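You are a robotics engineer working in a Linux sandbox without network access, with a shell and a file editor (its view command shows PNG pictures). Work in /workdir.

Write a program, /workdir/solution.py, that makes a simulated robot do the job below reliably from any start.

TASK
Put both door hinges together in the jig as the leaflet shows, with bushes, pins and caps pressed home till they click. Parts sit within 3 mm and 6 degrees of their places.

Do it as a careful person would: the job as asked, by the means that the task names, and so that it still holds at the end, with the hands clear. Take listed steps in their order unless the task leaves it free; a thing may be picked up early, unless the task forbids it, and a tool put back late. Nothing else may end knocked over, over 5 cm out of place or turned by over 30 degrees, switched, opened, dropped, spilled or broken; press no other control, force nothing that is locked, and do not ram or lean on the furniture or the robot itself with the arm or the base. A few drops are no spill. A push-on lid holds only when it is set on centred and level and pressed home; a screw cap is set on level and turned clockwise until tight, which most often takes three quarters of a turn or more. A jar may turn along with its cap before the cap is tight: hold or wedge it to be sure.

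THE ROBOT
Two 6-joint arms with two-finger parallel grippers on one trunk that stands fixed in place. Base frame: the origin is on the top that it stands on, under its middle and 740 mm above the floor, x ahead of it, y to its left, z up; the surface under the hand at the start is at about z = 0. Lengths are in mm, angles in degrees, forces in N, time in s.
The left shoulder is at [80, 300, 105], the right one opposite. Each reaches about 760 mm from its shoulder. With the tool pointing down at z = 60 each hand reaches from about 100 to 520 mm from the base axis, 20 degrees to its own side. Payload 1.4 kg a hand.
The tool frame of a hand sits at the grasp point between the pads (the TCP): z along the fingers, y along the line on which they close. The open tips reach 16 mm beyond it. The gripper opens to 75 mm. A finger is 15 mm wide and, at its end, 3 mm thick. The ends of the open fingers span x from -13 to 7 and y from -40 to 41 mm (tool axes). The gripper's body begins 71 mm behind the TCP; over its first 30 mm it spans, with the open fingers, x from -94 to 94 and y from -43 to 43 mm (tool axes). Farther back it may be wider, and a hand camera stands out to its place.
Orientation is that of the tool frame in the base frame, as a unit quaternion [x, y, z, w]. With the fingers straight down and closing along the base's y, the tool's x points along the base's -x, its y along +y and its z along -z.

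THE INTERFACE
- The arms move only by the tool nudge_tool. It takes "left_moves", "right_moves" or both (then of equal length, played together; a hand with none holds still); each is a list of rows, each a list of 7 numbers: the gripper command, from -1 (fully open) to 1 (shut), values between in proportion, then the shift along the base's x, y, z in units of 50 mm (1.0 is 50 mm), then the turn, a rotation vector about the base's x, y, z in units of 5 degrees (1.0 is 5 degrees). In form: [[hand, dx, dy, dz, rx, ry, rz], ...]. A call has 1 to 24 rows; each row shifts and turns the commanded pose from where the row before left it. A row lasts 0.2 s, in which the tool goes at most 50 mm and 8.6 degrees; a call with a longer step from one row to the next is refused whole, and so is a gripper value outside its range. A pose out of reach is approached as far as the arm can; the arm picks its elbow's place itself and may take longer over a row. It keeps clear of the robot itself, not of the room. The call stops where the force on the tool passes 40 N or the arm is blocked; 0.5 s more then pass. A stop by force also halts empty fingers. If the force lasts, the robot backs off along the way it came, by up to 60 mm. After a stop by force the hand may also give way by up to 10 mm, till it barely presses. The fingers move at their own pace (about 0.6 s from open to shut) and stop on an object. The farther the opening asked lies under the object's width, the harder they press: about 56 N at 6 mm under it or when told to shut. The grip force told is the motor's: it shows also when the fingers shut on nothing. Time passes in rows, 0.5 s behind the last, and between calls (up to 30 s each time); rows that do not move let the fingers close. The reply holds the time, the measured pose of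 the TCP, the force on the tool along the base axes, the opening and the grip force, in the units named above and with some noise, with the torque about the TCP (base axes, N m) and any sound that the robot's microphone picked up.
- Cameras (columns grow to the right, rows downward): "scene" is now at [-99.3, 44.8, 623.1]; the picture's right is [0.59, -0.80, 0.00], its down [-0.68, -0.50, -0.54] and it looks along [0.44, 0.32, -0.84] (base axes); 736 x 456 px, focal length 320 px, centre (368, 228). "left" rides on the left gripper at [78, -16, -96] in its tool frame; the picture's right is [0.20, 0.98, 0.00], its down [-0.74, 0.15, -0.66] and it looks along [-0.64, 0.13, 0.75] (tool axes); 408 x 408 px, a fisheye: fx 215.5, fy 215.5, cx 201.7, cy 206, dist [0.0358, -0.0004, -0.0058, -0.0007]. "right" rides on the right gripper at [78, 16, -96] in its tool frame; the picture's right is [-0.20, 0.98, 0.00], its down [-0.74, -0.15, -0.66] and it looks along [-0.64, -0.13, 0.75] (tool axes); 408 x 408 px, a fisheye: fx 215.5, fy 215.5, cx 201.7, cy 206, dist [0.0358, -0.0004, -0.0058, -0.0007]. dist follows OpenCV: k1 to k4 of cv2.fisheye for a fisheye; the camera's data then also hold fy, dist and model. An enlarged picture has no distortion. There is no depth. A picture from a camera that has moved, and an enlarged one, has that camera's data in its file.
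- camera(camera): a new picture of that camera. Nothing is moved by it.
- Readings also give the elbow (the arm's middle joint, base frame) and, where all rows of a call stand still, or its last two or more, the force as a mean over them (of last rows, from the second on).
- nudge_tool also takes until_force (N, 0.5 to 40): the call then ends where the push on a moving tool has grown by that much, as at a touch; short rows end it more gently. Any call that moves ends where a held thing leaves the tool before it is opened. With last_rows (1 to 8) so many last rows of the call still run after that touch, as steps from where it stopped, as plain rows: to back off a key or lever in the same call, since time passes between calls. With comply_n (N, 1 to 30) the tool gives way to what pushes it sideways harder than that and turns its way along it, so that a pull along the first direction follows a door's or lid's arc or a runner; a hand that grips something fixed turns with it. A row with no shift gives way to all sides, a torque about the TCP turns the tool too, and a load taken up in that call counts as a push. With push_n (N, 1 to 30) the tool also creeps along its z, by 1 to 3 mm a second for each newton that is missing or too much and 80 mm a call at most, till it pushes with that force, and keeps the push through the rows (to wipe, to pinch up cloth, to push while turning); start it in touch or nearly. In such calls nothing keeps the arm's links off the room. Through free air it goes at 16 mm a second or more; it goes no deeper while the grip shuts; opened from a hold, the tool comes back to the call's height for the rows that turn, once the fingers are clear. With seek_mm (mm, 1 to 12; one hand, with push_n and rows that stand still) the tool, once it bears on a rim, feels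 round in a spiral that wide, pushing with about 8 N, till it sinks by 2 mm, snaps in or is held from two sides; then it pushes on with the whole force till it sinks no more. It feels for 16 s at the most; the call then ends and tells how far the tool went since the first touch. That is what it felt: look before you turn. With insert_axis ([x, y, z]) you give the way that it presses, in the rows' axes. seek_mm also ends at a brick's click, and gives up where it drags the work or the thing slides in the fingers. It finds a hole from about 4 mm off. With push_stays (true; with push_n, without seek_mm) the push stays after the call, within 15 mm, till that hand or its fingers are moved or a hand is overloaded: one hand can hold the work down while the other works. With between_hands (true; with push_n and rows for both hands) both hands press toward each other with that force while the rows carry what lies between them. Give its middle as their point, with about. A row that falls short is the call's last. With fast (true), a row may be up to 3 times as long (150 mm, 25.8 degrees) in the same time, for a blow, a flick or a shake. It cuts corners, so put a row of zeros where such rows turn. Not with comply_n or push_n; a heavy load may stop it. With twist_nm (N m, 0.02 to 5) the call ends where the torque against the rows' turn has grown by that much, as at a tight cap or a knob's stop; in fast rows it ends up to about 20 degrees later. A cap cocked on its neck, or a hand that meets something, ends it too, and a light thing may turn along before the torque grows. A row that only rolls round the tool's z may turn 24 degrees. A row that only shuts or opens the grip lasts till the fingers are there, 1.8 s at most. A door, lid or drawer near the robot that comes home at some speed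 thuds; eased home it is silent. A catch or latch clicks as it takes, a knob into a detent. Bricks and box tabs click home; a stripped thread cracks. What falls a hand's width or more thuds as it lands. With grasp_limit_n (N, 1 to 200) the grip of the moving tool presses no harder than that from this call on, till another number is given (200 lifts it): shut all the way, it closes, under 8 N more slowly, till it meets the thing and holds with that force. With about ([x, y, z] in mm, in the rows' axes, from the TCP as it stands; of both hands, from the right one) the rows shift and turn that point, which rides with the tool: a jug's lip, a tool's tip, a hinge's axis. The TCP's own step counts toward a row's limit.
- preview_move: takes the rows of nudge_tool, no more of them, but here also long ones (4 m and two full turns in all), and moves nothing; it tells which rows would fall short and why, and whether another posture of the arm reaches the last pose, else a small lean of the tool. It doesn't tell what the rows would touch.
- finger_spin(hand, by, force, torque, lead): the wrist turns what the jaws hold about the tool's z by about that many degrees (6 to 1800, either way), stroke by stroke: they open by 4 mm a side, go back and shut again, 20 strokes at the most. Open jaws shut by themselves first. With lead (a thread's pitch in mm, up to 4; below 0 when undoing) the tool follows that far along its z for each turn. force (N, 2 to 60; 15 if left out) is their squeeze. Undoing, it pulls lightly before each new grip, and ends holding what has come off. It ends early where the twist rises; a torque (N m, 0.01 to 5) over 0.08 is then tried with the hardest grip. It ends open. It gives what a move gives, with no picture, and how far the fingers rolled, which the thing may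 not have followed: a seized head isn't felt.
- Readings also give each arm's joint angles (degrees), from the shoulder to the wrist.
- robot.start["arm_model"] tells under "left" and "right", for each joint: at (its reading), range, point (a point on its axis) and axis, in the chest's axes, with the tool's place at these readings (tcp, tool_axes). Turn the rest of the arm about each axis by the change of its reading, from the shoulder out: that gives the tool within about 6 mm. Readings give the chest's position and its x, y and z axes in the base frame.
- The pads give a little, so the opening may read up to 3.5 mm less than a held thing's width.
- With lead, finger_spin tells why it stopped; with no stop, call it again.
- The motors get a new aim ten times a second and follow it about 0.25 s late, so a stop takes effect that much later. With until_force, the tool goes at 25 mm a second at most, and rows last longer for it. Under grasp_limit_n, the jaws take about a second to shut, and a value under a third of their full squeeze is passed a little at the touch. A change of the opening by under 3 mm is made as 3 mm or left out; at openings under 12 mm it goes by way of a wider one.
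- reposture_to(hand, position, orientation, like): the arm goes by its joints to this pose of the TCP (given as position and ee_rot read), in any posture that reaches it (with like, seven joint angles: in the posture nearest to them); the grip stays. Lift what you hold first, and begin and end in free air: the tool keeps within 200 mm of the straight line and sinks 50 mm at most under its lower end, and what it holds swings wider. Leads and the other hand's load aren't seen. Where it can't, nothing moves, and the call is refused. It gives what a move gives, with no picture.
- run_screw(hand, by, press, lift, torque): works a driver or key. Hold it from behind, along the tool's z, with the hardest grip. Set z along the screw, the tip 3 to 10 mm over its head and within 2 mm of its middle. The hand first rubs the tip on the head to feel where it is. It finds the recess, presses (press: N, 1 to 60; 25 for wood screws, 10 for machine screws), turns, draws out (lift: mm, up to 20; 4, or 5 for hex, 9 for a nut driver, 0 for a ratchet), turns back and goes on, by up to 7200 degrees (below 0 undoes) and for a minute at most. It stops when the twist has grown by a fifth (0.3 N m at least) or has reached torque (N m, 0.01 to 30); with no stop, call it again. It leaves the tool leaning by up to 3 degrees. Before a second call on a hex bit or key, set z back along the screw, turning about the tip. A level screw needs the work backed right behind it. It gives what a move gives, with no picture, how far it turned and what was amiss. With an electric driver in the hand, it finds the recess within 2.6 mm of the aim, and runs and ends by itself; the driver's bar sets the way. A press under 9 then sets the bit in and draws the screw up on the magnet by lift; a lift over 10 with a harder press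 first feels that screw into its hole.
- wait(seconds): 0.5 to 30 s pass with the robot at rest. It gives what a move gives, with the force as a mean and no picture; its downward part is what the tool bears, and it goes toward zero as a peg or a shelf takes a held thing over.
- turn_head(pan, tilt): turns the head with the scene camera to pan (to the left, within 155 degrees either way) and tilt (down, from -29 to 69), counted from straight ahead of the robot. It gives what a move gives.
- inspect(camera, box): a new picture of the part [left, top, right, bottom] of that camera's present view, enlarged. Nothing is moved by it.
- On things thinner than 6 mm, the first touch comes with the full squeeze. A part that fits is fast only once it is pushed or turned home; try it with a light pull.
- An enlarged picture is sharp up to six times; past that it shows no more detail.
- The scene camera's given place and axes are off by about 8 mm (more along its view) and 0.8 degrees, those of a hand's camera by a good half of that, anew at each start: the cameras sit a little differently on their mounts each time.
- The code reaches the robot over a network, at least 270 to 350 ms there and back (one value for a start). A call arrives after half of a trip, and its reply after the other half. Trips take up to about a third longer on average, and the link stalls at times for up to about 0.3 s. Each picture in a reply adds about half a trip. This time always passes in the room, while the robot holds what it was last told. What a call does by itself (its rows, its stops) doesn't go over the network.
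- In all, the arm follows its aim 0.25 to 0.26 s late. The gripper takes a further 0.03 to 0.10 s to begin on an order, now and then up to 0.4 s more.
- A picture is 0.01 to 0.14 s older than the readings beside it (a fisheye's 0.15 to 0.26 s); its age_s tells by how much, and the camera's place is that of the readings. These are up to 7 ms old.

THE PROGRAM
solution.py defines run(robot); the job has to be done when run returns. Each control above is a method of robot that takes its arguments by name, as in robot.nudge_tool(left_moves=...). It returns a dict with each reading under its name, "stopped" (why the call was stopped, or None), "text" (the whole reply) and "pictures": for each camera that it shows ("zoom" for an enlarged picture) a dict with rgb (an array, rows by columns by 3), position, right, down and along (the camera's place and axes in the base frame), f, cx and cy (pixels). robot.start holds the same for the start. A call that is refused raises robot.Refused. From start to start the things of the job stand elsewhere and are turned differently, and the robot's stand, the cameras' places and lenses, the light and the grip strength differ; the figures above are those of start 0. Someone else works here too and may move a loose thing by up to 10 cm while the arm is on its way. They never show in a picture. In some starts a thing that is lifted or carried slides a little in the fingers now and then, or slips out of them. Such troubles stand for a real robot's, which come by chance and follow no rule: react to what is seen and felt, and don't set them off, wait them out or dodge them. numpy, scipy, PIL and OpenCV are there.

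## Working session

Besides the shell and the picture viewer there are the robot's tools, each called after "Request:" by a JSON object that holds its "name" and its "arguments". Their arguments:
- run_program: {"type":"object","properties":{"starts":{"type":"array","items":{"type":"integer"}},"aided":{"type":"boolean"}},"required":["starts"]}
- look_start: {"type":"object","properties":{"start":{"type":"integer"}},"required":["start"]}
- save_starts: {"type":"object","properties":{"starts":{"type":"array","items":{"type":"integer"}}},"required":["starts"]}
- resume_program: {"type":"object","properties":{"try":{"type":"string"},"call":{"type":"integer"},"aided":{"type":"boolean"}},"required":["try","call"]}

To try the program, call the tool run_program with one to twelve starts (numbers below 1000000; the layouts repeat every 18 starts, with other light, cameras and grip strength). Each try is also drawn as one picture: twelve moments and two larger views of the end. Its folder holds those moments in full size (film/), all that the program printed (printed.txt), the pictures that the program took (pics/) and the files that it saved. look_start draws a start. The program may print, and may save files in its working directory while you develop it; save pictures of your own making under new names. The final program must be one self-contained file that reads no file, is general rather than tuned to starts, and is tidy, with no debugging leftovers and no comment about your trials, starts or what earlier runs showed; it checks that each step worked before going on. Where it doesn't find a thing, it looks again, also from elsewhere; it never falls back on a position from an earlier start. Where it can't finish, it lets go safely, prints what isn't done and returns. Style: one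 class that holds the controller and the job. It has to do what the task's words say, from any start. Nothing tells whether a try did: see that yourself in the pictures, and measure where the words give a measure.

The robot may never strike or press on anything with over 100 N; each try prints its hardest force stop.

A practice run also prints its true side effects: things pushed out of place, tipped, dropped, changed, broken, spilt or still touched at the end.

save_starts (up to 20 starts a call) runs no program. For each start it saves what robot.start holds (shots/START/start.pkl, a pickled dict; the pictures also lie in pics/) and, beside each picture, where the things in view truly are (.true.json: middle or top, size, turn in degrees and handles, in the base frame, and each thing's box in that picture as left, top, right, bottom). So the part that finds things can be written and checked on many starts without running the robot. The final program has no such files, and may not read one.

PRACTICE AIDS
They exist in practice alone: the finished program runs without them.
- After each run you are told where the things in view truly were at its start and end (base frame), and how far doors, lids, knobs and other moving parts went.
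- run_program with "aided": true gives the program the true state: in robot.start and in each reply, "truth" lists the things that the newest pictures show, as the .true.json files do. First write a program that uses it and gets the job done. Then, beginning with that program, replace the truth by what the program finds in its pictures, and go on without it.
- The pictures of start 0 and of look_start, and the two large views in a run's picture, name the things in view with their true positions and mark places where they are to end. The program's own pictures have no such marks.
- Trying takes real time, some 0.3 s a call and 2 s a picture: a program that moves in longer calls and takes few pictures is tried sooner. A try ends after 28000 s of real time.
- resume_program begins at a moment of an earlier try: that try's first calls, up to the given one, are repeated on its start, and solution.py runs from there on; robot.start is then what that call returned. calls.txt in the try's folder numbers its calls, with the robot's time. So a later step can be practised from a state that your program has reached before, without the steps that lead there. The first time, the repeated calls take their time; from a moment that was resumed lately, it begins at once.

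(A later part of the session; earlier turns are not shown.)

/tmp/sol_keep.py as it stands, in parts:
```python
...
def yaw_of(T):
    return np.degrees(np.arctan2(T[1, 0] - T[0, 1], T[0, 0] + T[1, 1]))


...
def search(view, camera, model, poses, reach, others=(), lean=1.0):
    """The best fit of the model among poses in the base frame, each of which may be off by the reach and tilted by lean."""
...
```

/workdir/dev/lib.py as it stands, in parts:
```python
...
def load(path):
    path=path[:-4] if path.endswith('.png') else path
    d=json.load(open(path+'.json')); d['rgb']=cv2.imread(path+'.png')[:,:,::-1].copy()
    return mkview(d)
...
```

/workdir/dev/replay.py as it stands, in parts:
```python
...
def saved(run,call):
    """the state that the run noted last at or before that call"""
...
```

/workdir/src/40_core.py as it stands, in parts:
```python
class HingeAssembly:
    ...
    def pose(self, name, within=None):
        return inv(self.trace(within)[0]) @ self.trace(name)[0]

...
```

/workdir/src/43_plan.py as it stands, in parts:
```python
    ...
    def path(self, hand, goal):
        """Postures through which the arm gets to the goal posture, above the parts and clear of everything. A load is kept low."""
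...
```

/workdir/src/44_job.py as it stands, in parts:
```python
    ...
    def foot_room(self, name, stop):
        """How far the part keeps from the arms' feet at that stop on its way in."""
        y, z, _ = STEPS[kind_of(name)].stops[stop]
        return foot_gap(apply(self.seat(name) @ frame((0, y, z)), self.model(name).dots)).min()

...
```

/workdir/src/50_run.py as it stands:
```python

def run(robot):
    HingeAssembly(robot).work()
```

```bash
cd /workdir; grep -v "settle" runs/032_start30/log.txt | cut -c1-150 | awk '/pick bush 0/{exit} 1' | head -90
```

```text
   #3 see jig       found 0.77 n 1178 surprise -1.0 [128.55 194.42  -0.72]
   #3 see leaflet   found 0.77 n 169 surprise -1.0 [474.57 308.    10.01]
   #4 see board     found 0.84 n 981 surprise -1.0 [238.7  -93.23  -1.62]
   #5 see fork 0    found 0.84 n 406 surprise -1.0 [  0.97 427.04  -3.47]
   #6 see fork 1    found 0.28 n 371 surprise -1.0 [-133.74 -177.59   -7.27]
   #7 see fork 1    found 0.25 n 359 surprise -1.0 [ 358.12 -467.98    0.9 ]
   #8 see fork 1    found 0.34 n 420 surprise -1.0 [264.93 419.23 -25.47]
   #9 see fork 1    found 0.25 n 427 surprise -1.0 [ 469.88 -331.21  -39.91]
   #10 see body 0    found 0.41 n 188 surprise -1.0 [-170.82 -201.63   -0.32]
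   #11 see body 0    found 0.31 n 267 surprise -1.0 [-170.38 -153.79   -0.06]
   #12 see body 0    found 0.31 n 141 surprise -1.0 [ 360.35 -501.98   11.9 ]
   #13 see body 0    found 0.78 n 331 surprise -1.0 [255.23 406.66  -6.97]
   #14 see body 1    found 0.33 n 269 surprise -1.0 [ 455.4  -363.96  -20.27]
   #15 see body 1    found 0.13 n 305 surprise -1.0 [338.37 498.07 -15.55]
   #16 see body 1    found 0.26 n 204 surprise -1.0 [ -11.48 -419.9    59.69]
   #17 see body 1    found 0.25 n 292 surprise -1.0 [ 503.31 -240.86  -16.22]
   #20 see fork 1    found 0.20 n 399 surprise -1.0 [-131.79  144.35    7.05]
   #21 see fork 1    found 0.41 n 189 surprise -1.0 [444.52 685.1    2.03]
   #22 see fork 1    found 0.10 n 277 surprise -1.0 [402.42 635.09   6.81]
   #23 see fork 1    found 0.36 n  84 surprise -1.0 [604.51 628.06  37.48]
   #24 see body 1    found 0.31 n 233 surprise -1.0 [-168.91  164.39    1.45]
   #25 see body 1    found 0.22 n 212 surprise -1.0 [477.19 665.78  -6.32]
   #26 see body 1    found 0.19 n 192 surprise -1.0 [401.22 648.35   1.21]
   #27 see body 1    found 0.26 n  57 surprise -1.0 [646.9  720.83 -14.71]
   #30 see fork 1    found 0.23 n 297 surprise -1.0 [ 426.63 -214.44   22.1 ]
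   #31 see fork 1    found 0.21 n 327 surprise -1.0 [421.18 432.34 -11.6 ]
   #32 see fork 1    found 0.15 n 317 surprise -1.0 [573.75 -92.6   17.99]
   #33 see fork 1    found 0.38 n 127 surprise -1.0 [-27.52 -82.68  13.72]
   #34 see body 1    found 0.27 n 213 surprise -1.0 [ 429.5  -230.33   14.94]
   #35 see body 1    found 0.19 n 210 surprise -1.0 [364.15 479.   -10.  ]
   #36 see body 1    found 0.23 n 275 surprise -1.0 [572.   -92.08  11.38]
   #37 see body 1    found 0.18 n 230 surprise -1.0 [ 34.37 -59.19  -6.07]
   #41 see left      found 0.84 n 183 surprise  8.3 [-3.24 -1.6   7.74 -0.    0.63 -0.37]
   #42 see jig       found 0.81 n 978 surprise  2.6 [ 6.65 -3.87 -0.49  0.66 -2.61  0.84]
   #45 see jig       found 0.75 n 994 surprise  9.0 [-1.63 -5.13  1.87 -1.18  1.15  0.11]
   #52 see jig       found 0.76 n 867 surprise 18.2 [-6.88 -0.33 -1.93 -0.1   2.03 -0.07]
   #56 see fork 1    found 0.26 n 304 surprise -1.0 [177.15 332.87  -1.22]
   #57 see fork 1    found 0.40 n 315 surprise -1.0 [ 501.25 -183.96  -11.21]
   #58 see fork 1    found 0.48 n 141 surprise -1.0 [-2.21 -5.78 -1.2 ]
   #59 see fork 1    found 0.26 n 258 surprise -1.0 [651.26 -17.59  -8.45]
   #60 see body 1    found 0.29 n 275 surprise -1.0 [174.62 315.57   3.12]
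   #61 see body 1    found 0.48 n  81 surprise -1.0 [ 35.38 -17.27  -7.33]
   #62 see body 1    found 0.49 n 314 surprise -1.0 [ 453.44 -161.4    -6.55]
   #63 see body 1    found 0.32 n 163 surprise -1.0 [555.67  47.14  -9.54]
   #67 see fork 1    found 0.30 n 361 surprise -1.0 [ 275.04 -245.11   16.29]
   #68 see fork 1    found 0.30 n 200 surprise -1.0 [ 197.14 -296.75  -17.04]
   #69 see fork 1    found 0.44 n 145 surprise -1.0 [ 159.77 -498.42   10.83]
   #70 see fork 1    found 0.35 n 268 surprise -1.0 [ 12.85 294.89   9.16]
   #71 see body 1    found 0.54 n 180 surprise -1.0 [ 275.47 -436.66  -20.59]
   #72 see body 1    found 0.50 n 191 surprise -1.0 [ 271.52 -399.69  -12.85]
   #73 see body 1    found 0.53 n 113 surprise -1.0 [ 21.01 251.46   3.85]
   #74 see body 1    found 0.37 n 199 surprise -1.0 [-70.23 226.83   0.15]
   #78 see fork 1    found 0.48 n 164 surprise -1.0 [-28.93 -85.69  -1.62]
   #79 see fork 1    found 0.25 n 371 surprise -1.0 [-137.86  190.18    6.16]
   #80 see fork 1    found 0.23 n 335 surprise -1.0 [ 138.42 -314.11    0.23]
   #81 see fork 1    found 0.18 n 426 surprise -1.0 [ 247.17 -383.48   20.11]
   #82 see body 1    found 0.36 n 198 surprise -1.0 [-12.12 -40.67 -11.8 ]
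   #83 see body 1    found 0.25 n 149 surprise -1.0 [-133.27  159.56    3.44]
   #84 see body 1    found 0.61 n 173 surprise -1.0 [ 133.95 -299.94    7.63]
   #88 see fork 1    found 0.18 n 374 surprise -1.0 [529.33  43.42   1.27]
   #89 see fork 1    found 0.22 n 348 surprise -1.0 [516.07 652.69  -5.14]
   #90 see fork 1    found 0.20 n 210 surprise -1.0 [500.28 633.86 -12.48]
   #91 see fork 1    found 0.18 n 269 surprise -1.0 [454.27 645.47  -9.69]
   #95 see fork 1    found 0.32 n 356 surprise -1.0 [ 410.67 -164.14    2.85]
   #96 see fork 1    found 0.24 n 370 surprise -1.0 [633.5  -42.29  -3.84]
   #97 see fork 1    found 0.38 n 359 surprise -1.0 [ 474.44 -148.39   -9.19]
   #98 see fork 1    found 0.12 n  73 surprise -1.0 [ 303.69 -301.27    0.35]
   #103 see fork 1    found 0.27 n 204 surprise -1.0 [ 95.27 897.67  -8.01]
   #104 see fork 1    found 0.23 n 404 surprise -1.0 [ 384.2  -459.47   -0.15]
   #105 see fork 1    found 0.32 n 248 surprise -1.0 [468.7  695.5    3.24]
   #106 see fork 1    found 0.38 n 139 surprise -1.0 [654.3  701.14  -9.74]
   #109 see fork 1    found 0.33 n 244 surprise -1.0 [ 369.59 -469.49  -13.29]
   #110 see fork 1    found 0.33 n 378 surprise -1.0 [ 450.64 -358.98  -16.62]
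   #111 see fork 1    found 0.18 n 440 surprise -1.0 [ 453.29 -268.13  -30.73]
   #112 see fork 1    found 0.20 n 417 surprise -1.0 [368.7  451.37   4.61]
   #115 see fork 1    found 0.17 n 210 surprise -1.0 [656.46   8.09  -1.46]
   #116 see fork 1    found 0.26 n 409 surprise -1.0 [ 442.41 -291.77  -10.11]
   #117 see fork 1    found 0.23 n 424 surprise -1.0 [ 450.57 -159.76   -1.78]
   #118 see fork 1    found 0.21 n 308 surprise -1.0 [ 481.79 -430.15   20.23]
   #121 see fork 1    found 0.82 n 336 surprise -1.0 [154.88 427.76  -5.82]
#121 pick body 0 left 10.060566677380494 6.1 [0. 0. 0.]
   #126 see body 0    found 0.67 n 271 surprise 18.6 [-1.34 -4.23  0.79  0.03  2.12  1.83]
   #128 see left      found 0.61 n 125 surprise 11.7 [ 0.33 -0.03 -0.13 -0.19 -0.   -0.5 ]
   #128 see body 0    found 0.58 n 279 surprise  3.9 [-0.56  0.04 -1.01 -0.09  0.22 -0.28]
   #128 see body 0    found 0.63 n 302 surprise  1.4 [ 0.73 -1.25 -2.43 -1.95 -0.7  -1.3 ]
#133 gripped 6.6 [ 0.7   0.46 -1.38 -0.05 -0.14 -0.03]
   #136 see body 0    found 0.74 n 235 surprise 13.5 [-1.8   0.29  0.13 -0.33 -0.01 -0.99]
#136 deliver body 0
   #139 see jig       found 0.80 n 531 surprise 16.0 [ 1.66 -2.84  0.59 -1.1  -0.11  0.07]
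   #139 see body 0    found 0.73 n 235 surprise  0.3 [-0.16 -0.04 -0.    0.01  0.09 -0.01]
```

View /workdir/runs/032_start30/film.png

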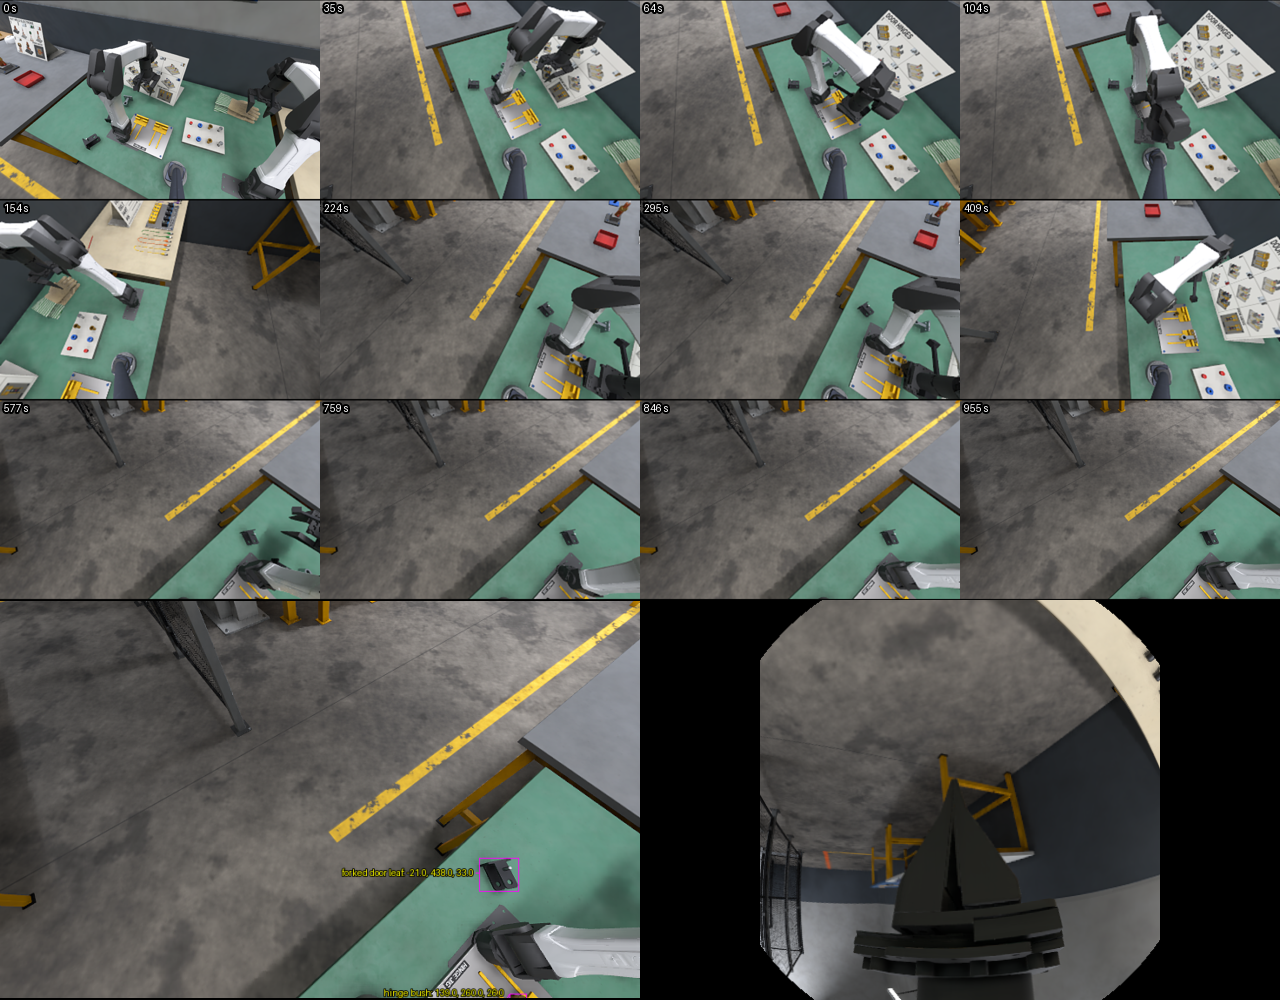

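```bash
cd /workdir; grep -v "settle\|off seat\|feed" runs/032_start30/log.txt | cut -c1-130 | awk '/DONE body 0/{f=1} /pick bush 1/{exit} f' | grep -v "found 0.[0-4]" | head -60; sed -n 1,228p src/30_vision.py | sed -n 130,228p
```

```text
#152 DONE body 0 214.2
#152 !! body 1 the body 1 can't be taken where it seems to lie
#155 seek body 1
   #158 see body 1    found 0.68 n 225 surprise -1.0 [146.15 283.34  57.93]
#158 pick body 1 left 1878.5939811716937 6.1 [-180.    0.    0.]
   #163 see body 1    found 0.52 n 232 surprise  7.4 [ 3.39  3.12 -2.64  5.55  3.33 -1.49]
   #165 see left      found 0.78 n 100 surprise 13.6 [0.01 0.31 0.21 0.1  0.08 0.33]
#165 !! body 1 the body 1 isn't where it was
#168 seek body 1
   #170 see body 1    found 0.71 n 136 surprise -1.0 [135.6  264.57  19.  ]
#170 pick body 1 left 11.009934810257324 6.1 [0. 0. 0.]
   #175 see body 1    found 0.76 n  98 surprise  4.2 [ 4.47 -2.72 -2.49 -4.4  -0.76  0.5 ]
   #177 see left      found 0.54 n 123 surprise 22.1 [ 0.83 -0.26 -0.71 -0.26 -0.01 -0.49]
   #177 see body 1    found 0.88 n  72 surprise 19.3 [ 1.67 -0.12 -0.42  0.41 -3.75 -0.04]
#182 gripped 6.6 [-0.4   0.21 -1.47 -0.25 -0.32 -0.45]
   #185 see body 1    found 0.72 n 234 surprise 13.6 [ 0.1   0.15  1.17 -0.6  -0.59 -0.95]
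#185 deliver body 1
   #188 see jig       found 0.78 n 309 surprise  5.2 [ 0.73 -2.    0.62 -0.58 -0.11  0.12]
   #188 see body 1    found 0.74 n 233 surprise  1.1 [ 0.04 -0.13 -0.19  0.05  0.06  0.06]
   #192 see jig       found 0.69 n 262 surprise  5.4 [ 0.23 -0.4   0.34  0.11 -0.26  0.01]
   #192 see body 1    found 0.68 n 232 surprise  1.2 [ 0.02 -0.07 -0.24  0.02  0.04 -0.12]
   #196 see jig       found 0.63 n 253 surprise  6.9 [ 0.26  0.12 -0.11  0.07 -0.33  0.21]
   #196 see body 1    found 0.68 n 195 surprise  5.0 [-0.51  0.24  0.67 -0.01  0.07 -0.17]
   #200 see jig       found 0.82 n 349 surprise  6.6 [ 0.55 -0.49 -0.14 -0.28 -0.28 -0.23]
   #200 see body 1    found 0.74 n 240 surprise  2.9 [ 0.08  0.44 -0.5  -0.21  0.27 -0.44]
#200 rests body 1 True [-0.13  0.47 -0.03] 0.5033710141970734
#200 DONE body 1 324.8
#200 pick bush 0 left 13.90353563432446 22 [-10.47   6.04 119.64]
   #203 see bush 0    found 0.81 n  96 surprise  0.9 [ 1.18 -1.03  1.9  -0.13 -0.57  0.5 ]
   #205 see left      found 0.73 n  96 surprise  9.5 [ 0.13 -0.2   0.11 -0.25  0.04 -0.01]
   #205 see bush 0    found 0.83 n 100 surprise 15.5 [ 0.32 -0.81  2.1   0.73  0.45 -0.14]
#207 gripped 20.6 [ 0.42 -0.71 -0.84 -0.26  0.16  0.04]
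   #210 see bush 0    found 0.79 n  85 surprise  4.8 [ 0.7  -1.61  3.19  0.45  0.13  0.11]
#210 deliver bush 0
   #213 see jig       found 0.73 n 195 surprise  4.4 [-2.01 -1.32 -0.97 -0.2   0.52 -0.12]
#213 !! unseen bush 0 [True, False]
   #217 see jig       found 0.68 n 158 surprise  1.3 [-0.36 -0.12 -0.14 -0.05  0.15  0.14]
   #217 see bush 0    found 0.57 n  86 surprise  1.9 [ 1.09 -1.18  4.06  0.32  0.12  0.03]
#217 !! unseen bush 0 [True, False]
   #223 see jig       found 0.67 n 160 surprise  1.8 [-0.42 -0.76 -0.3  -0.2   0.14  0.14]
#223 rests bush 0 False [-0.   -0.01  1.2 ] 0.0015937013284556313
#223 !! bush 0 the bush 0 isn't in its seat
#226 seek bush 0
#232 seek bush 0
#238 seek bush 0
   #241 see bush 0    found 0.51 n  73 surprise -1.0 [145.67 286.95  29.59]
#244 seek bush 0
#251 seek bush 0
#258 seek bush 0
#262 seek bush 0
#269 seek bush 0
#272 seek bush 0
#277 seek bush 0
#283 seek bush 0
   #286 see bush 0    found 0.81 n  30 surprise -1.0 [161.49 171.86  16.65]
   #287 see bush 0    found 0.68 n  46 surprise -1.0 [145.92 281.43  24.35]
#289 seek bush 0
   #291 see bush 0    found 0.52 n  52 surprise -1.0 [181.16 292.05  41.84]
#295 seek bush 0
   #299 see bush 0    found 0.78 n  17 surprise -1.0 [151.51 275.29  26.66]
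    for reach in reaches:
        line = outline(view, model, pose, others)
        if len(line.P) < 8:
            return SimpleNamespace(pose=pose, found=0.0, support=0.0, information=np.zeros((6, 6)), count=0)
        offset, strength = edge_peaks(view, line, reach)
        trust = line.weight * min(1.0, 60 / len(line.P)) ** 0.5
        for spread in np.linspace(0.7, 0.3, 4) * reach:
            C = apply(pose, line.P)
            miss = offset - ((project(view, C) - line.uv) * line.normal).sum(1)[:, None]
            vote = strength * np.exp(-0.5 * (miss / spread) ** 2)
            error = (vote * miss).sum(1) / (vote.sum(1) + 1e-9)
            w = trust * vote.max(1) / max(0.35, 0.3 * spread) ** 2
            g = np.c_[line.normal, -(line.normal * C[:, :2]).sum(1) / C[:, 2]] * (view.f / C[:, 2:]) @ pose[:3, :3]
            J = np.c_[g, np.radians(np.cross(line.P, g))]
            information = (J.T * w) @ J
            pull = inverse @ twist(inv(prior) @ pose)
            pose = pose @ screw(np.linalg.solve(information + inverse, J.T @ (w * error) - pull))
        hit = (np.minimum(strength / 0.3, 1) * np.exp(-0.5 * (miss / 0.8) ** 2)).max(1)
        found = (hit @ line.weight) / line.weight.sum()
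        support = (hit * strength.max(1) ** 0.5) @ line.weight
    return SimpleNamespace(pose=pose, found=found, support=support, information=information, count=len(line.P))


def edge_maps(view, look):
    """Half-size maps of edge strength for eight directions."""
    if look not in view.maps:
        image = 120 * likeness(view.rgb, look)[..., None] if look in COLOURED else view.tone
        image = cv2.resize(image, None, fx=0.5, fy=0.5, interpolation=cv2.INTER_AREA)
        gx, gy = (np.atleast_3d(cv2.Sobel(image, -1, *d)) / 8 for d in ((1, 0), (0, 1)))
        size = [norm(gx * np.cos(a) + gy * np.sin(a)) for a in np.arange(8) * np.pi / 8]
        maps = [(size[k] - size[k - 4]) / (size[k] + 5) for k in range(8)]
        view.maps[look] = [cv2.GaussianBlur(np.maximum(m, 0.4 * m).astype(np.float32), (0, 0), 1.3) for m in maps]
    return view.maps[look]


def slide(view, model, pose, reach, others=()):
    """Shift the model across the picture, by up to reach mm, to where its outline fits best."""
    line = outline(view, model, pose, others)
    if len(line.P) < 8:
        return 0.0, pose
    depth = apply(pose, line.P)[:, 2].mean()
    n = int(np.clip(reach * view.f / depth / 2, 2, 110))
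    use = np.flatnonzero(line.alone | ((line.weight > 0.4) & ~np.isin(line.look, COLOURED)))
    use = use[::len(use) // 200 + 1]
    looks = np.where(line.alone, line.look, "any")[use]
    maps = {look: [np.pad(m, n + 2) for m in edge_maps(view, look)] for look in set(looks)}
    turn = np.round(np.arctan2(line.normal[:, 1], line.normal[:, 0]) * 8 / np.pi).astype(int) % 8
    total = np.zeros((2 * n + 1, 2 * n + 1), np.float32)
    for (u, v), k, look in zip(np.round(line.uv[use] / 2 - 0.25).astype(int) + 2, turn[use], looks):
        total += maps[look][k][v:v + 2 * n + 1, u:u + 2 * n + 1]
    grid = np.arange(-n, n + 1) / n
    total *= 1 - 0.15 * (grid[:, None] ** 2 + grid ** 2)
    v, u = np.unravel_index(total.argmax(), total.shape)
    return total[v, u] / (len(use) + 20), shifted(pose, np.array([u - n, v - n, 0]) * 2 * depth / view.f)


def locate(view, model, prior, spread, others):
    """Find the model near the prior: slide it from a number of guesses, then refine the best of them."""
    ray = inv(prior)[:3, 3] - model.middle
    across = np.eye(3) - np.outer(unit(ray), unit(ray))
    reach = 2.5 * np.sqrt(0.8 + np.diag(across @ spread[:3, :3] @ across).max())
    pixels, turn = reach * view.f / norm(ray), min(np.sqrt(np.diag(spread)[3:].max()), 20)
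    rng = np.random.default_rng(0)
    guesses = []
    for k in range(int(np.clip(pixels / 5, 1, 10) + turn)):
        pose = prior @ screw((k > 0) * rng.multivariate_normal(np.zeros(6), spread))
        was, now = apply(prior, model.middle), apply(pose, model.middle)
        guesses.append(slide(view, model, shifted(pose, was * now[2] / was[2] - now), reach, others))
    guesses.sort(key=lambda guess: -guess[0])
    starts = [prior] + [pose for _, pose in guesses[:1 + 2 * (pixels > 20) + int(turn / 2)]]
    fits = [refine(view, model, pose, prior, spread, others) for pose in starts]
    inverse = np.linalg.inv(spread)

    def merit(fit):
        d = twist(inv(prior) @ fit.pose)
        return fit.support * np.exp(-0.006 * d @ inverse @ d)

    best = max(fits, key=merit)
    return refine(view, model, best.pose, prior, spread, others, reaches=(3, 2))


def search(view, camera, model, poses, reach, others=(), lean=1.0):
    """The best fit of the model among poses in the base frame, each of which may be off by the reach and tilted by lean."""
    eye, distance = camera[:3, 3], norm(apply(poses[0], model.middle) - camera[:3, 3])
    small = shrunk(view, min(1.0, 130 * distance / model.size / view.f))
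    guesses = []
    for pose in poses:
        score, moved = slide(small, model, inv(camera) @ pose, reach, others)
        was, ray = apply(pose, model.middle), apply(camera @ moved, model.middle) - eye
        guesses.append((score, shifted(pose, eye + ray * (was[2] - eye[2]) / ray[2] - was)))
    guesses.sort(key=lambda guess: -guess[0])
    fits = []
    for _, pose in guesses[:5 + min(len(poses) // 30, 25)]:
        A = carry(inv(pose) @ frame(apply(pose, model.middle)))
        spread = A @ np.diag(np.array([reach, reach, 0.015 * distance + (lean - 1) / 2, lean, lean, 10]) ** 2) @ A.T
        prior = inv(camera) @ pose
        fit = refine(small, model, prior, prior, spread, others, (6, 4, 2))
        fits.append(refine(view, model, fit.pose, prior, spread, others, (5, 3, 2)))
    return max(fits, key=lambda fit: fit.support * fit.found)
```

```bash
cd /workdir; for r in runs/02[7-9]* runs/03[1-9]*; do awk '/ pick /{exit} /see (fork|body).*-1.0 \[/{ if ($6>0.5) printf "%s/%s ", $6,$8} END{print ""}' $r/log.txt; done 2>/dev/null | tr '\n' '|'; echo; grep -h "surprise -1.0" runs/02[7-9]*/log.txt runs/03*/log.txt | awk '$3=="jig"||$3=="board"||$3=="leaflet"{print $3,$5}' | sort | awk '{a[$1]=a[$1]" "$2} END{for(k in a) print k,a[k]}'
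```

```text
0.77/391 0.76/392 0.78/335 0.77/335 |0.79/435 0.73/313 0.77/437 0.74/294 |0.83/431 0.77/439 0.78/293 0.75/303 |0.83/414 0.79/436 0.59/92 0.71/270 0.64/199 |0.76/390 0.76/392 0.79/335 0.76/335 |0.81/389 0.73/346 0.73/333 0.69/160 |0.83/431 0.78/439 0.76/293 0.73/307 |0.82/414 0.78/436 0.71/270 0.63/200 |0.76/390 0.77/392 0.78/335 0.77/335 |0.81/389 0.73/346 0.73/333 0.68/158 |0.84/431 0.78/439 0.76/293 0.73/307 |0.82/414 0.78/436 0.71/270 0.63/200 |0.76/390 0.77/392 0.78/335 0.77/335 |0.69/401 0.52/246 0.72/311 0.71/303 0.82/242 |0.82/430 0.82/436 0.75/297 0.75/308 |0.84/387 0.81/381 0.76/332 0.80/333 |0.87/418 0.86/417 0.81/303 0.78/295 |0.79/395 0.66/320 0.71/313 0.77/321 |0.75/391 0.77/392 0.78/335 0.76/335 |0.83/394 0.78/363 0.78/331 0.81/320 |0.69/401 0.72/311 0.71/303 0.80/244 |0.84/406 0.78/331 0.54/180 0.53/113 0.61/173 0.82/336 |0.82/414 0.78/436 0.71/270 0.63/200 |0.79/395 0.66/320 0.71/313 0.77/321 |
board  0.12 0.12 0.12 0.13 0.13 0.22 0.23 0.23 0.51 0.51 0.68 0.74 0.74 0.74 0.75 0.77 0.77 0.78 0.78 0.79 0.79 0.79 0.79 0.79 0.80 0.80 0.81 0.82 0.84 0.84 0.85 0.85 0.85 0.85 0.86
leaflet  0.66 0.66 0.69 0.71 0.71 0.73 0.76 0.77 0.77 0.77 0.79 0.79 0.80 0.80 0.80 0.83 0.83 0.85 0.85 0.85 0.85 0.85 0.92 0.99
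jig  0.71 0.71 0.71 0.71 0.71 0.71 0.71 0.72 0.75 0.75 0.77 0.77 0.79 0.79 0.79 0.79 0.79 0.79 0.81 0.81 0.81 0.81 0.81 0.82
```

```bash
cd /workdir; grep -n "def gap_to" -A12 src/*.py | cut -d- -f3- | cut -c1-160; grep -n "def shape" -A22 src/20_shapes.py | cut -c1-160; sed -n 1,80p src/25_models.py
```

```text
src/25_models.py:87:def gap_to(model, P, within):
    """How far points in the model's frame lie outside its box or, within that distance of the box, outside its pieces."""
    gap = norm(np.maximum(np.maximum(model.low - P, P - model.high), 0))
    near = gap < within
    if near.any():
        gaps = [(P[near] @ piece.planes[:, :3].T + piece.planes[:, 3]).max(1) for piece in model.solids]
        gap[near] = np.maximum(np.min(gaps, axis=0), np.where(gap[near] > 0, gap[near], -np.inf))
    return gap


def finger_gap(P, opening, spare=0.0):
    """How far points in the tool frame lie outside the fingers, whose outsides are grown by spare."""
    x, y, back = P[..., 0], np.abs(P[..., 1]) - opening / 2, 16 - P[..., 2]
46:def shape(pieces):
47-    """Join pieces that touch; edges that lie flush with or inside another piece drop out."""
48-    solids = [p for p in pieces if p.planes is not None]
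49-    rows = np.vstack([p.edges for p in pieces])
50-    looks = np.concatenate([[p.look] * len(p.edges) for p in pieces])
51-    P, T, A, B, radius = rows[:, :3], rows[:, 3:6], rows[:, 6:9], rows[:, 9:12], rows[:, 12]
52-    owner = np.concatenate([[n] * len(p.edges) for n, p in enumerate(pieces)])
53-    filled = np.zeros((3, len(P)), bool)
54-    for n, piece in enumerate(pieces):
55-        if piece.planes is not None:
56-            for k, (a, b) in enumerate(((1, -1), (-1, 1), (1, 1))):
57-                Q = P + 0.3 * unit(a * A + b * B)
58-                filled[k] |= (owner != n) & ((Q @ piece.planes[:, :3].T + piece.planes[:, 3]).max(1) < -0.01)
59-    hole = radius < 0
60-    sharp = (A * B).sum(1) < 0.85
61-    count = filled.sum(0)
62-    keep = hole | (count == 0) | (sharp & (count == 2) & filled[2])
63-    radius = np.where(hole | (count > 0), 0, radius)
64-    points = np.vstack([p.points for p in pieces])
65-    low, high = points.min(0), points.max(0)
66-    dots = P[keep][np.unique(np.round(P[keep] / 3), axis=0, return_index=True)[1]]
67-    return SimpleNamespace(solids=solids, P=P[keep], T=T[keep], A=A[keep], B=B[keep], radius=radius[keep],
68-                           hole=hole[keep], sharp=(sharp | hole)[keep], inner=(count > 0)[keep] & ~hole[keep],
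# ------------------------------------------------------- the parts' own shapes
STATIONS = (-60.0, 60.0)
PLATE_TOP, PAD_TOP, BOARD_TOP = 12.0, 18.0, 22.0


def jig_shape():
    pieces = [block((-124.1, 124.1), (-88.8, 89.7), (0, PLATE_TOP), "steel", 1.0, 8)]
    for x in STATIONS:
        pieces += [block((x - 37.8, x + 37.8), (30, 76.9), (PLATE_TOP + 1.2, PAD_TOP), "yellow"),
                   block((x - 37.1, x + 37.1), (68.0, 76.5), (PAD_TOP, 35.5), "yellow", 0.3)]
        for s in (-1, 1):
            pieces += [block((x + s * 9.1, x + s * 37.1), (52.0, 60.3), (PAD_TOP, 35.5), "yellow", 0.3),
                       block((x + s * 15.8, x + s * 22.7), (-54.3, 30), (PLATE_TOP + 1.2, PAD_TOP), "yellow", 0.3)]
    return shape(pieces)


def body_shape():
    return shape([turned([(12.9, 0), (12.9, 30)], "steel", 0.3), block((-8, 8), (9, 45.9), (0, 29.7), "steel", 0.8),
                  block((-29.1, 29.1), (45.9, 52), (0, 44.1), "steel"), rim((0, 0, 30), 8.2, Z, "steel"), rim((0, 0, 0), 7, -Z, "steel")]
                 + [rim((x, y, 31.3), 4.45, n, "steel") for x in (-19.4, 19.4) for y, n in ((45.9, -Y), (52, Y))])


def fork_shape():
    lug = [(s * (7.2 + 7.8 * np.cos(a)), 6.2 + 7.8 * np.sin(a)) for s in (-1, 1) for a in np.linspace(0, np.pi / 2, 5)]
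    lug += [(-15, -45.3), (15, -45.3)]
    return shape([slab(lug, 0, 4.9, "dark", 0.5), slab(lug, 39.1, 44, "dark", 0.5),
                  block((-15, 15), (-50, -45.3), (0, 44), "dark", 0.5),
                  turned([(4, 44), (4, 64.4), (3.4, 65)], "steel", at=(0, -28.1), spacing=2.0)]
                 + [block((s * 15, s * 29), (-50, -45.3), (8.3, 44), "dark", 0.5) for s in (-1, 1)]
                 + [rim((0, 0, z), 6.1, n, "dark") for z, n in ((0, -Z), (4.9, Z), (39.1, -Z), (44, Z))]
                 + [rim((x, y, 26.4), 4.4, n, "dark") for x in (-21, 21) for y, n in ((-50, -Y), (-45.3, Y))])


def leaflet_shape():
    """The sheet alone gives the outline; the prop behind it only takes up room."""
    sheet, prop = ([(x, y, z) for x in (-210, 210) for y, z in side] for side in (((-96, 0), (-95, 0), (38, 265)), ((-90, 0), (96, 0), (38, 255))))
    model = shape([solid(sheet, "paper", 0, 8)])
    model.solids.append(solid(prop, "steel"))
    model.high[1] = 96
    return model


HOUSING = [block((-94, 22), (-60, 60), (-100, -70), "dark")]


@lru_cache(maxsize=None)
def finger_shape(opening):
    sections = [(15.0, (-7.8, 6.2), (-0.3, 2.1)), (-12.9, (-31.7, 7.2), (0.8, 6.75)), (-51.0, (-64.3, 8.5), (2.25, 21.85))]
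    pieces = []
    for s in (-1, 1):
        tip, knee, root = ([(x, s * (opening / 2 + y), z) for x in xs for y in ys] for z, xs, ys in sections)
        pieces += [solid(tip + knee, "dark", 0.6, 1.0), solid(knee + root, "dark", 0.6, 6.0)]
    model = shape(pieces)
    model.sharp[:] = False
    model.solids += HOUSING
    return model


SHAPES = {
    "jig": jig_shape(),
    "board": shape([block((-105, 105), (-75, 75), (0, BOARD_TOP), "steel", 1.0, 6)]),
    "leaflet": leaflet_shape(),
    "body": body_shape(),
    "fork": fork_shape(),
    "bush": shape([turned([(6.65, 0), (6.95, 0.3), (6.95, 26.2)], "brass"), turned([(10.92, 26.2), (10.92, 28.4)], "brass", 0.3),
                   rim((0, 0, 28.4), 6.0, Z, "brass")]),
    "pin": shape([turned([(4.0, 0), (5.0, 1.5), (5.0, 43.5)], "steel"),
                  turned([(8.85, 43.5), (8.85, 52.5), (7.4, 54)], "steel")]),
    "roller": shape([turned([(11.9, 0), (11.9, 12.1)], "blue", 0.4), rim((0, 0, 12.1), 5.05, Z, "blue")]),
    "cap": shape([turned([(7.9, 0), (8.0, 11.8)], "red", 0.3), rim((0, 0, 0), 4.2, -Z, "red")]),
}


FEET = shape([turned([(58, 0), (58, 14)], "steel", spacing=20)]
             + [block((22, 98), (y - 102, y + 102), (0, 3), "steel", 0, 50) for y in (-300, 300)]
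             + [turned([(44, 0), (44, 70)], "dark", at=(60, y), spacing=20) for y in (-300, 300)])


def kind_of(name):
    return name.split()[0]
```

```bash
cd /workdir/dev; cat > t7.py <<'E'
from replay import *
import os,re
np.set_printoptions(precision=1,suppress=True,linewidth=200)
Ls=pickle.load(open('/workdir/dev/layouts.pkl','rb'))
for s_,j_ in {3:(159.3,-194.2,-45),10:(159.3,-194.2,-45),8:(124.8,-200,-90),12:(124.8,200,-90)}.items(): Ls[s_]['jig']=j_
for p in sorted(glob.glob('../runs/029*')+glob.glob('../runs/03[1-9]*')):
    run=os.path.basename(p); s=int(run.split('start')[1])%18
    m=re.search(r'see jig .*-1.0 \[(.*)\]',open(p+'/log.txt').read()); raw=np.array(m[1].split(),float)
    c=saved(run,10**5); J=c.pose('jig'); t=np.array(Ls[s]['jig'][:2])
    print(run,s,t,'raw',raw[:2]-t,'final',J[:2,3]-t,'yaw %.1f'%((yaw_of(J)-Ls[s]['jig'][2]+180)%360-180),'room',[round(float(c.foot_room('fork %d'%i,k)),1) for i in(0,1) for k in(0,-1)] if s in(3,8,10,12,13) else '')
E
python3 t7.py; ls ../shots/8; python3 - <<'E'
import json,glob
for s in (8,12):
  for f in glob.glob(f'/workdir/shots/{s}/pics/000_scene*.true.json'): print(str(json.load(open(f)))[:700])
E
```

```text
029_start21 3 [ 159.3 -194.2] raw [1.5 4.4] final [-5.9 -0.5] yaw 0.9 room [-16.2, 9.0, 33.3, 55.6]
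029_start24 6 [ 209 -184] raw [ 25.1 -15.9] final [16.1 -6.7] yaw -0.4 room 
029_start29 11 [218 296] raw [22.9 10.6] final [8.4 5.7] yaw 3.3 room 
029_start31 13 [ 239 -253] raw [-15.7  -3.6] final [-20.3   3. ] yaw -0.9 room [124.6, 92.6, 126.5, 94.5]
031_start21 3 [ 159.3 -194.2] raw [1.5 4.4] final [-6.7  0.2] yaw 0.7 room [-15.7, 9.3, 32.3, 54.7]
031_start28 10 [ 159.3 -194.2] raw [-6.  11.5] final [-15.7  -2.2] yaw 0.6 room [-21.4, 1.3, 23.1, 45.5]
031_start32 14 [224 302] raw [-3.2  8.5] final [-0.7 -0. ] yaw -2.7 room 
031_start33 15 [ 179 -151] raw [-3.  -1.5] final [3.8 3.5] yaw 4.8 room 
031_start34 16 [215 311] raw [-6.4 -7.1] final [ 17.5 -14.6] yaw -3.4 room 
031_start35 17 [ 233 -181] raw [ -6.8 -13.7] final [-14.1 -19.9] yaw -2.0 room 
032_start21 3 [ 159.3 -194.2] raw [1.4 4.3] final [-3.6 -2.1] yaw -0.9 room [-14.7, 10.7, 33.5, 56.5]
032_start26 8 [ 124.8 -200. ] raw [-14.6  -2.9] final [-10.9  -3.3] yaw 0.1 room [27.6, 27.6, -35.0, -16.7]
032_start28 10 [ 159.3 -194.2] raw [-6.  11.5] final [-13.3  -4.9] yaw -1.0 room [-20.5, 2.0, 23.5, 46.5]
032_start30 12 [124.8 200. ] raw [ 3.8 -5.6] final [-7.  -0.6] yaw -1.1 room [-35.5, -12.3, 30.3, 30.9]
032_start31 13 [ 239 -253] raw [-15.7  -3.7] final [-20.7   3.4] yaw -1.0 room [124.0, 92.1, 126.3, 94.3]
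032_start35 17 [ 233 -181] raw [ -6.8 -13.7] final [-16.1 -14.6] yaw -0.3 room 
pics
start.pkl
{'time_s': 0.0, 'things': [{'name': 'body leaf', 'centre': [275.0, 7.0, 22.0], 'size': [58.0, 65.0, 44.0], 'yaw': -96.0, 'tilt': 0, 'foot_top_z': [0.0, 44.0], 'box': [244, 213, 282, 259]}, {'name': 'forked door leaf', 'centre': [155.0, -16.0, 33.0], 'size': [58.0, 64.0, 65.0], 'yaw': -91.0, 'tilt': 0, 'foot_top_z': [0.0, 65.0], 'box': [286, 268, 326, 318]}, {'name': 'stop roller', 'centre': [122.0, -463.0, 28.0], 'size': [24.0, 24.0, 12.0], 'yaw': 77.0, 'tilt': 0, 'foot_top_z': [22.0, 34.0], 'box': [530, 200, 546, 215]}, {'name': 'body leaf', 'centre': [251.0, 95.0, 22.0], 'size': [58.0, 65.0, 44.0], 'yaw': -77.0, 'tilt': 0, 'foot_top_z': [0.0, 44.0], 'box': [193, 241, 238, 289]}, {'name': '
{'time_s': 0.0, 'things': [{'name': 'body leaf', 'centre': [265.0, 413.0, 22.0], 'size': [58.0, 65.0, 44.0], 'yaw': -80.0, 'tilt': 0, 'foot_top_z': [0.0, 44.0], 'box': [323, 122, 347, 159]}, {'name': 'forked door leaf', 'centre': [-21.0, 438.0, 33.0], 'size': [58.0, 64.0, 65.0], 'yaw': -117.0, 'tilt': 0, 'foot_top_z': [0.0, 65.0], 'box': [207, 212, 251, 249]}, {'name': 'stop roller', 'centre': [194.0, -65.0, 28.0], 'size': [24.0, 24.0, 12.0], 'yaw': 95.0, 'tilt': 0, 'foot_top_z': [22.0, 34.0], 'box': [503, 274, 519, 288]}, {'name': 'body leaf', 'centre': [230.0, 509.0, 22.0], 'size': [58.0, 65.0, 44.0], 'yaw': -87.0, 'tilt': 0, 'foot_top_z': [0.0, 44.0]}, {'name': 'forked door leaf', 'centre
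```

```bash
cd /workdir; ls; wc -l src/*; cat mkx.sh; cat dev/ed.py
```

```text
base.py
dev
kin.py
mkx.sh
mont.py
pics
runs
shots
solution.py
src
src_old
start0
util.py
view
    13 src/00_head.py
    67 src/10_maths.py
   145 src/15_arm.py
    90 src/20_shapes.py
   198 src/25_models.py
   228 src/30_vision.py
   128 src/40_core.py
   246 src/41_look.py
   137 src/42_move.py
   194 src/43_plan.py
   425 src/44_job.py
     3 src/50_run.py
  1874 total
#!/bin/bash
# ./mkx.sh xN.py : dev build;  ./mkx.sh : final build
cd /workdir; (for f in src/[0-3]*.py; do cat $f; echo; echo; done; for f in src/4*.py; do cat $f; echo; done) > solution.py
if [ -n "$1" ]; then cat dev/xcore.py dev/$1 dev/rec.py >> solution.py; else cat src/50_run.py >> solution.py; fi
python3 -c "
import time;t=time.time();exec(open('solution.py').read());print('ok',time.time()-t)"
def sub(path, old, new, count=1):
    s=open(path).read(); assert s.count(old)>=1,(path,old[:60]); open(path,'w').write(s.replace(old,new) if count==0 else s.replace(old,new,count))
def between(path,a,b,new):
    s=open(path).read(); i=s.index(a); j=s.index(b,i+1) if b else len(s); open(path,'w').write(s[:i]+new+s[j:])
A,M,V,C,L,MV,P,J=['/workdir/src/'+x for x in '15_arm.py 25_models.py 30_vision.py 40_core.py 41_look.py 42_move.py 43_plan.py 44_job.py'.split()]
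```

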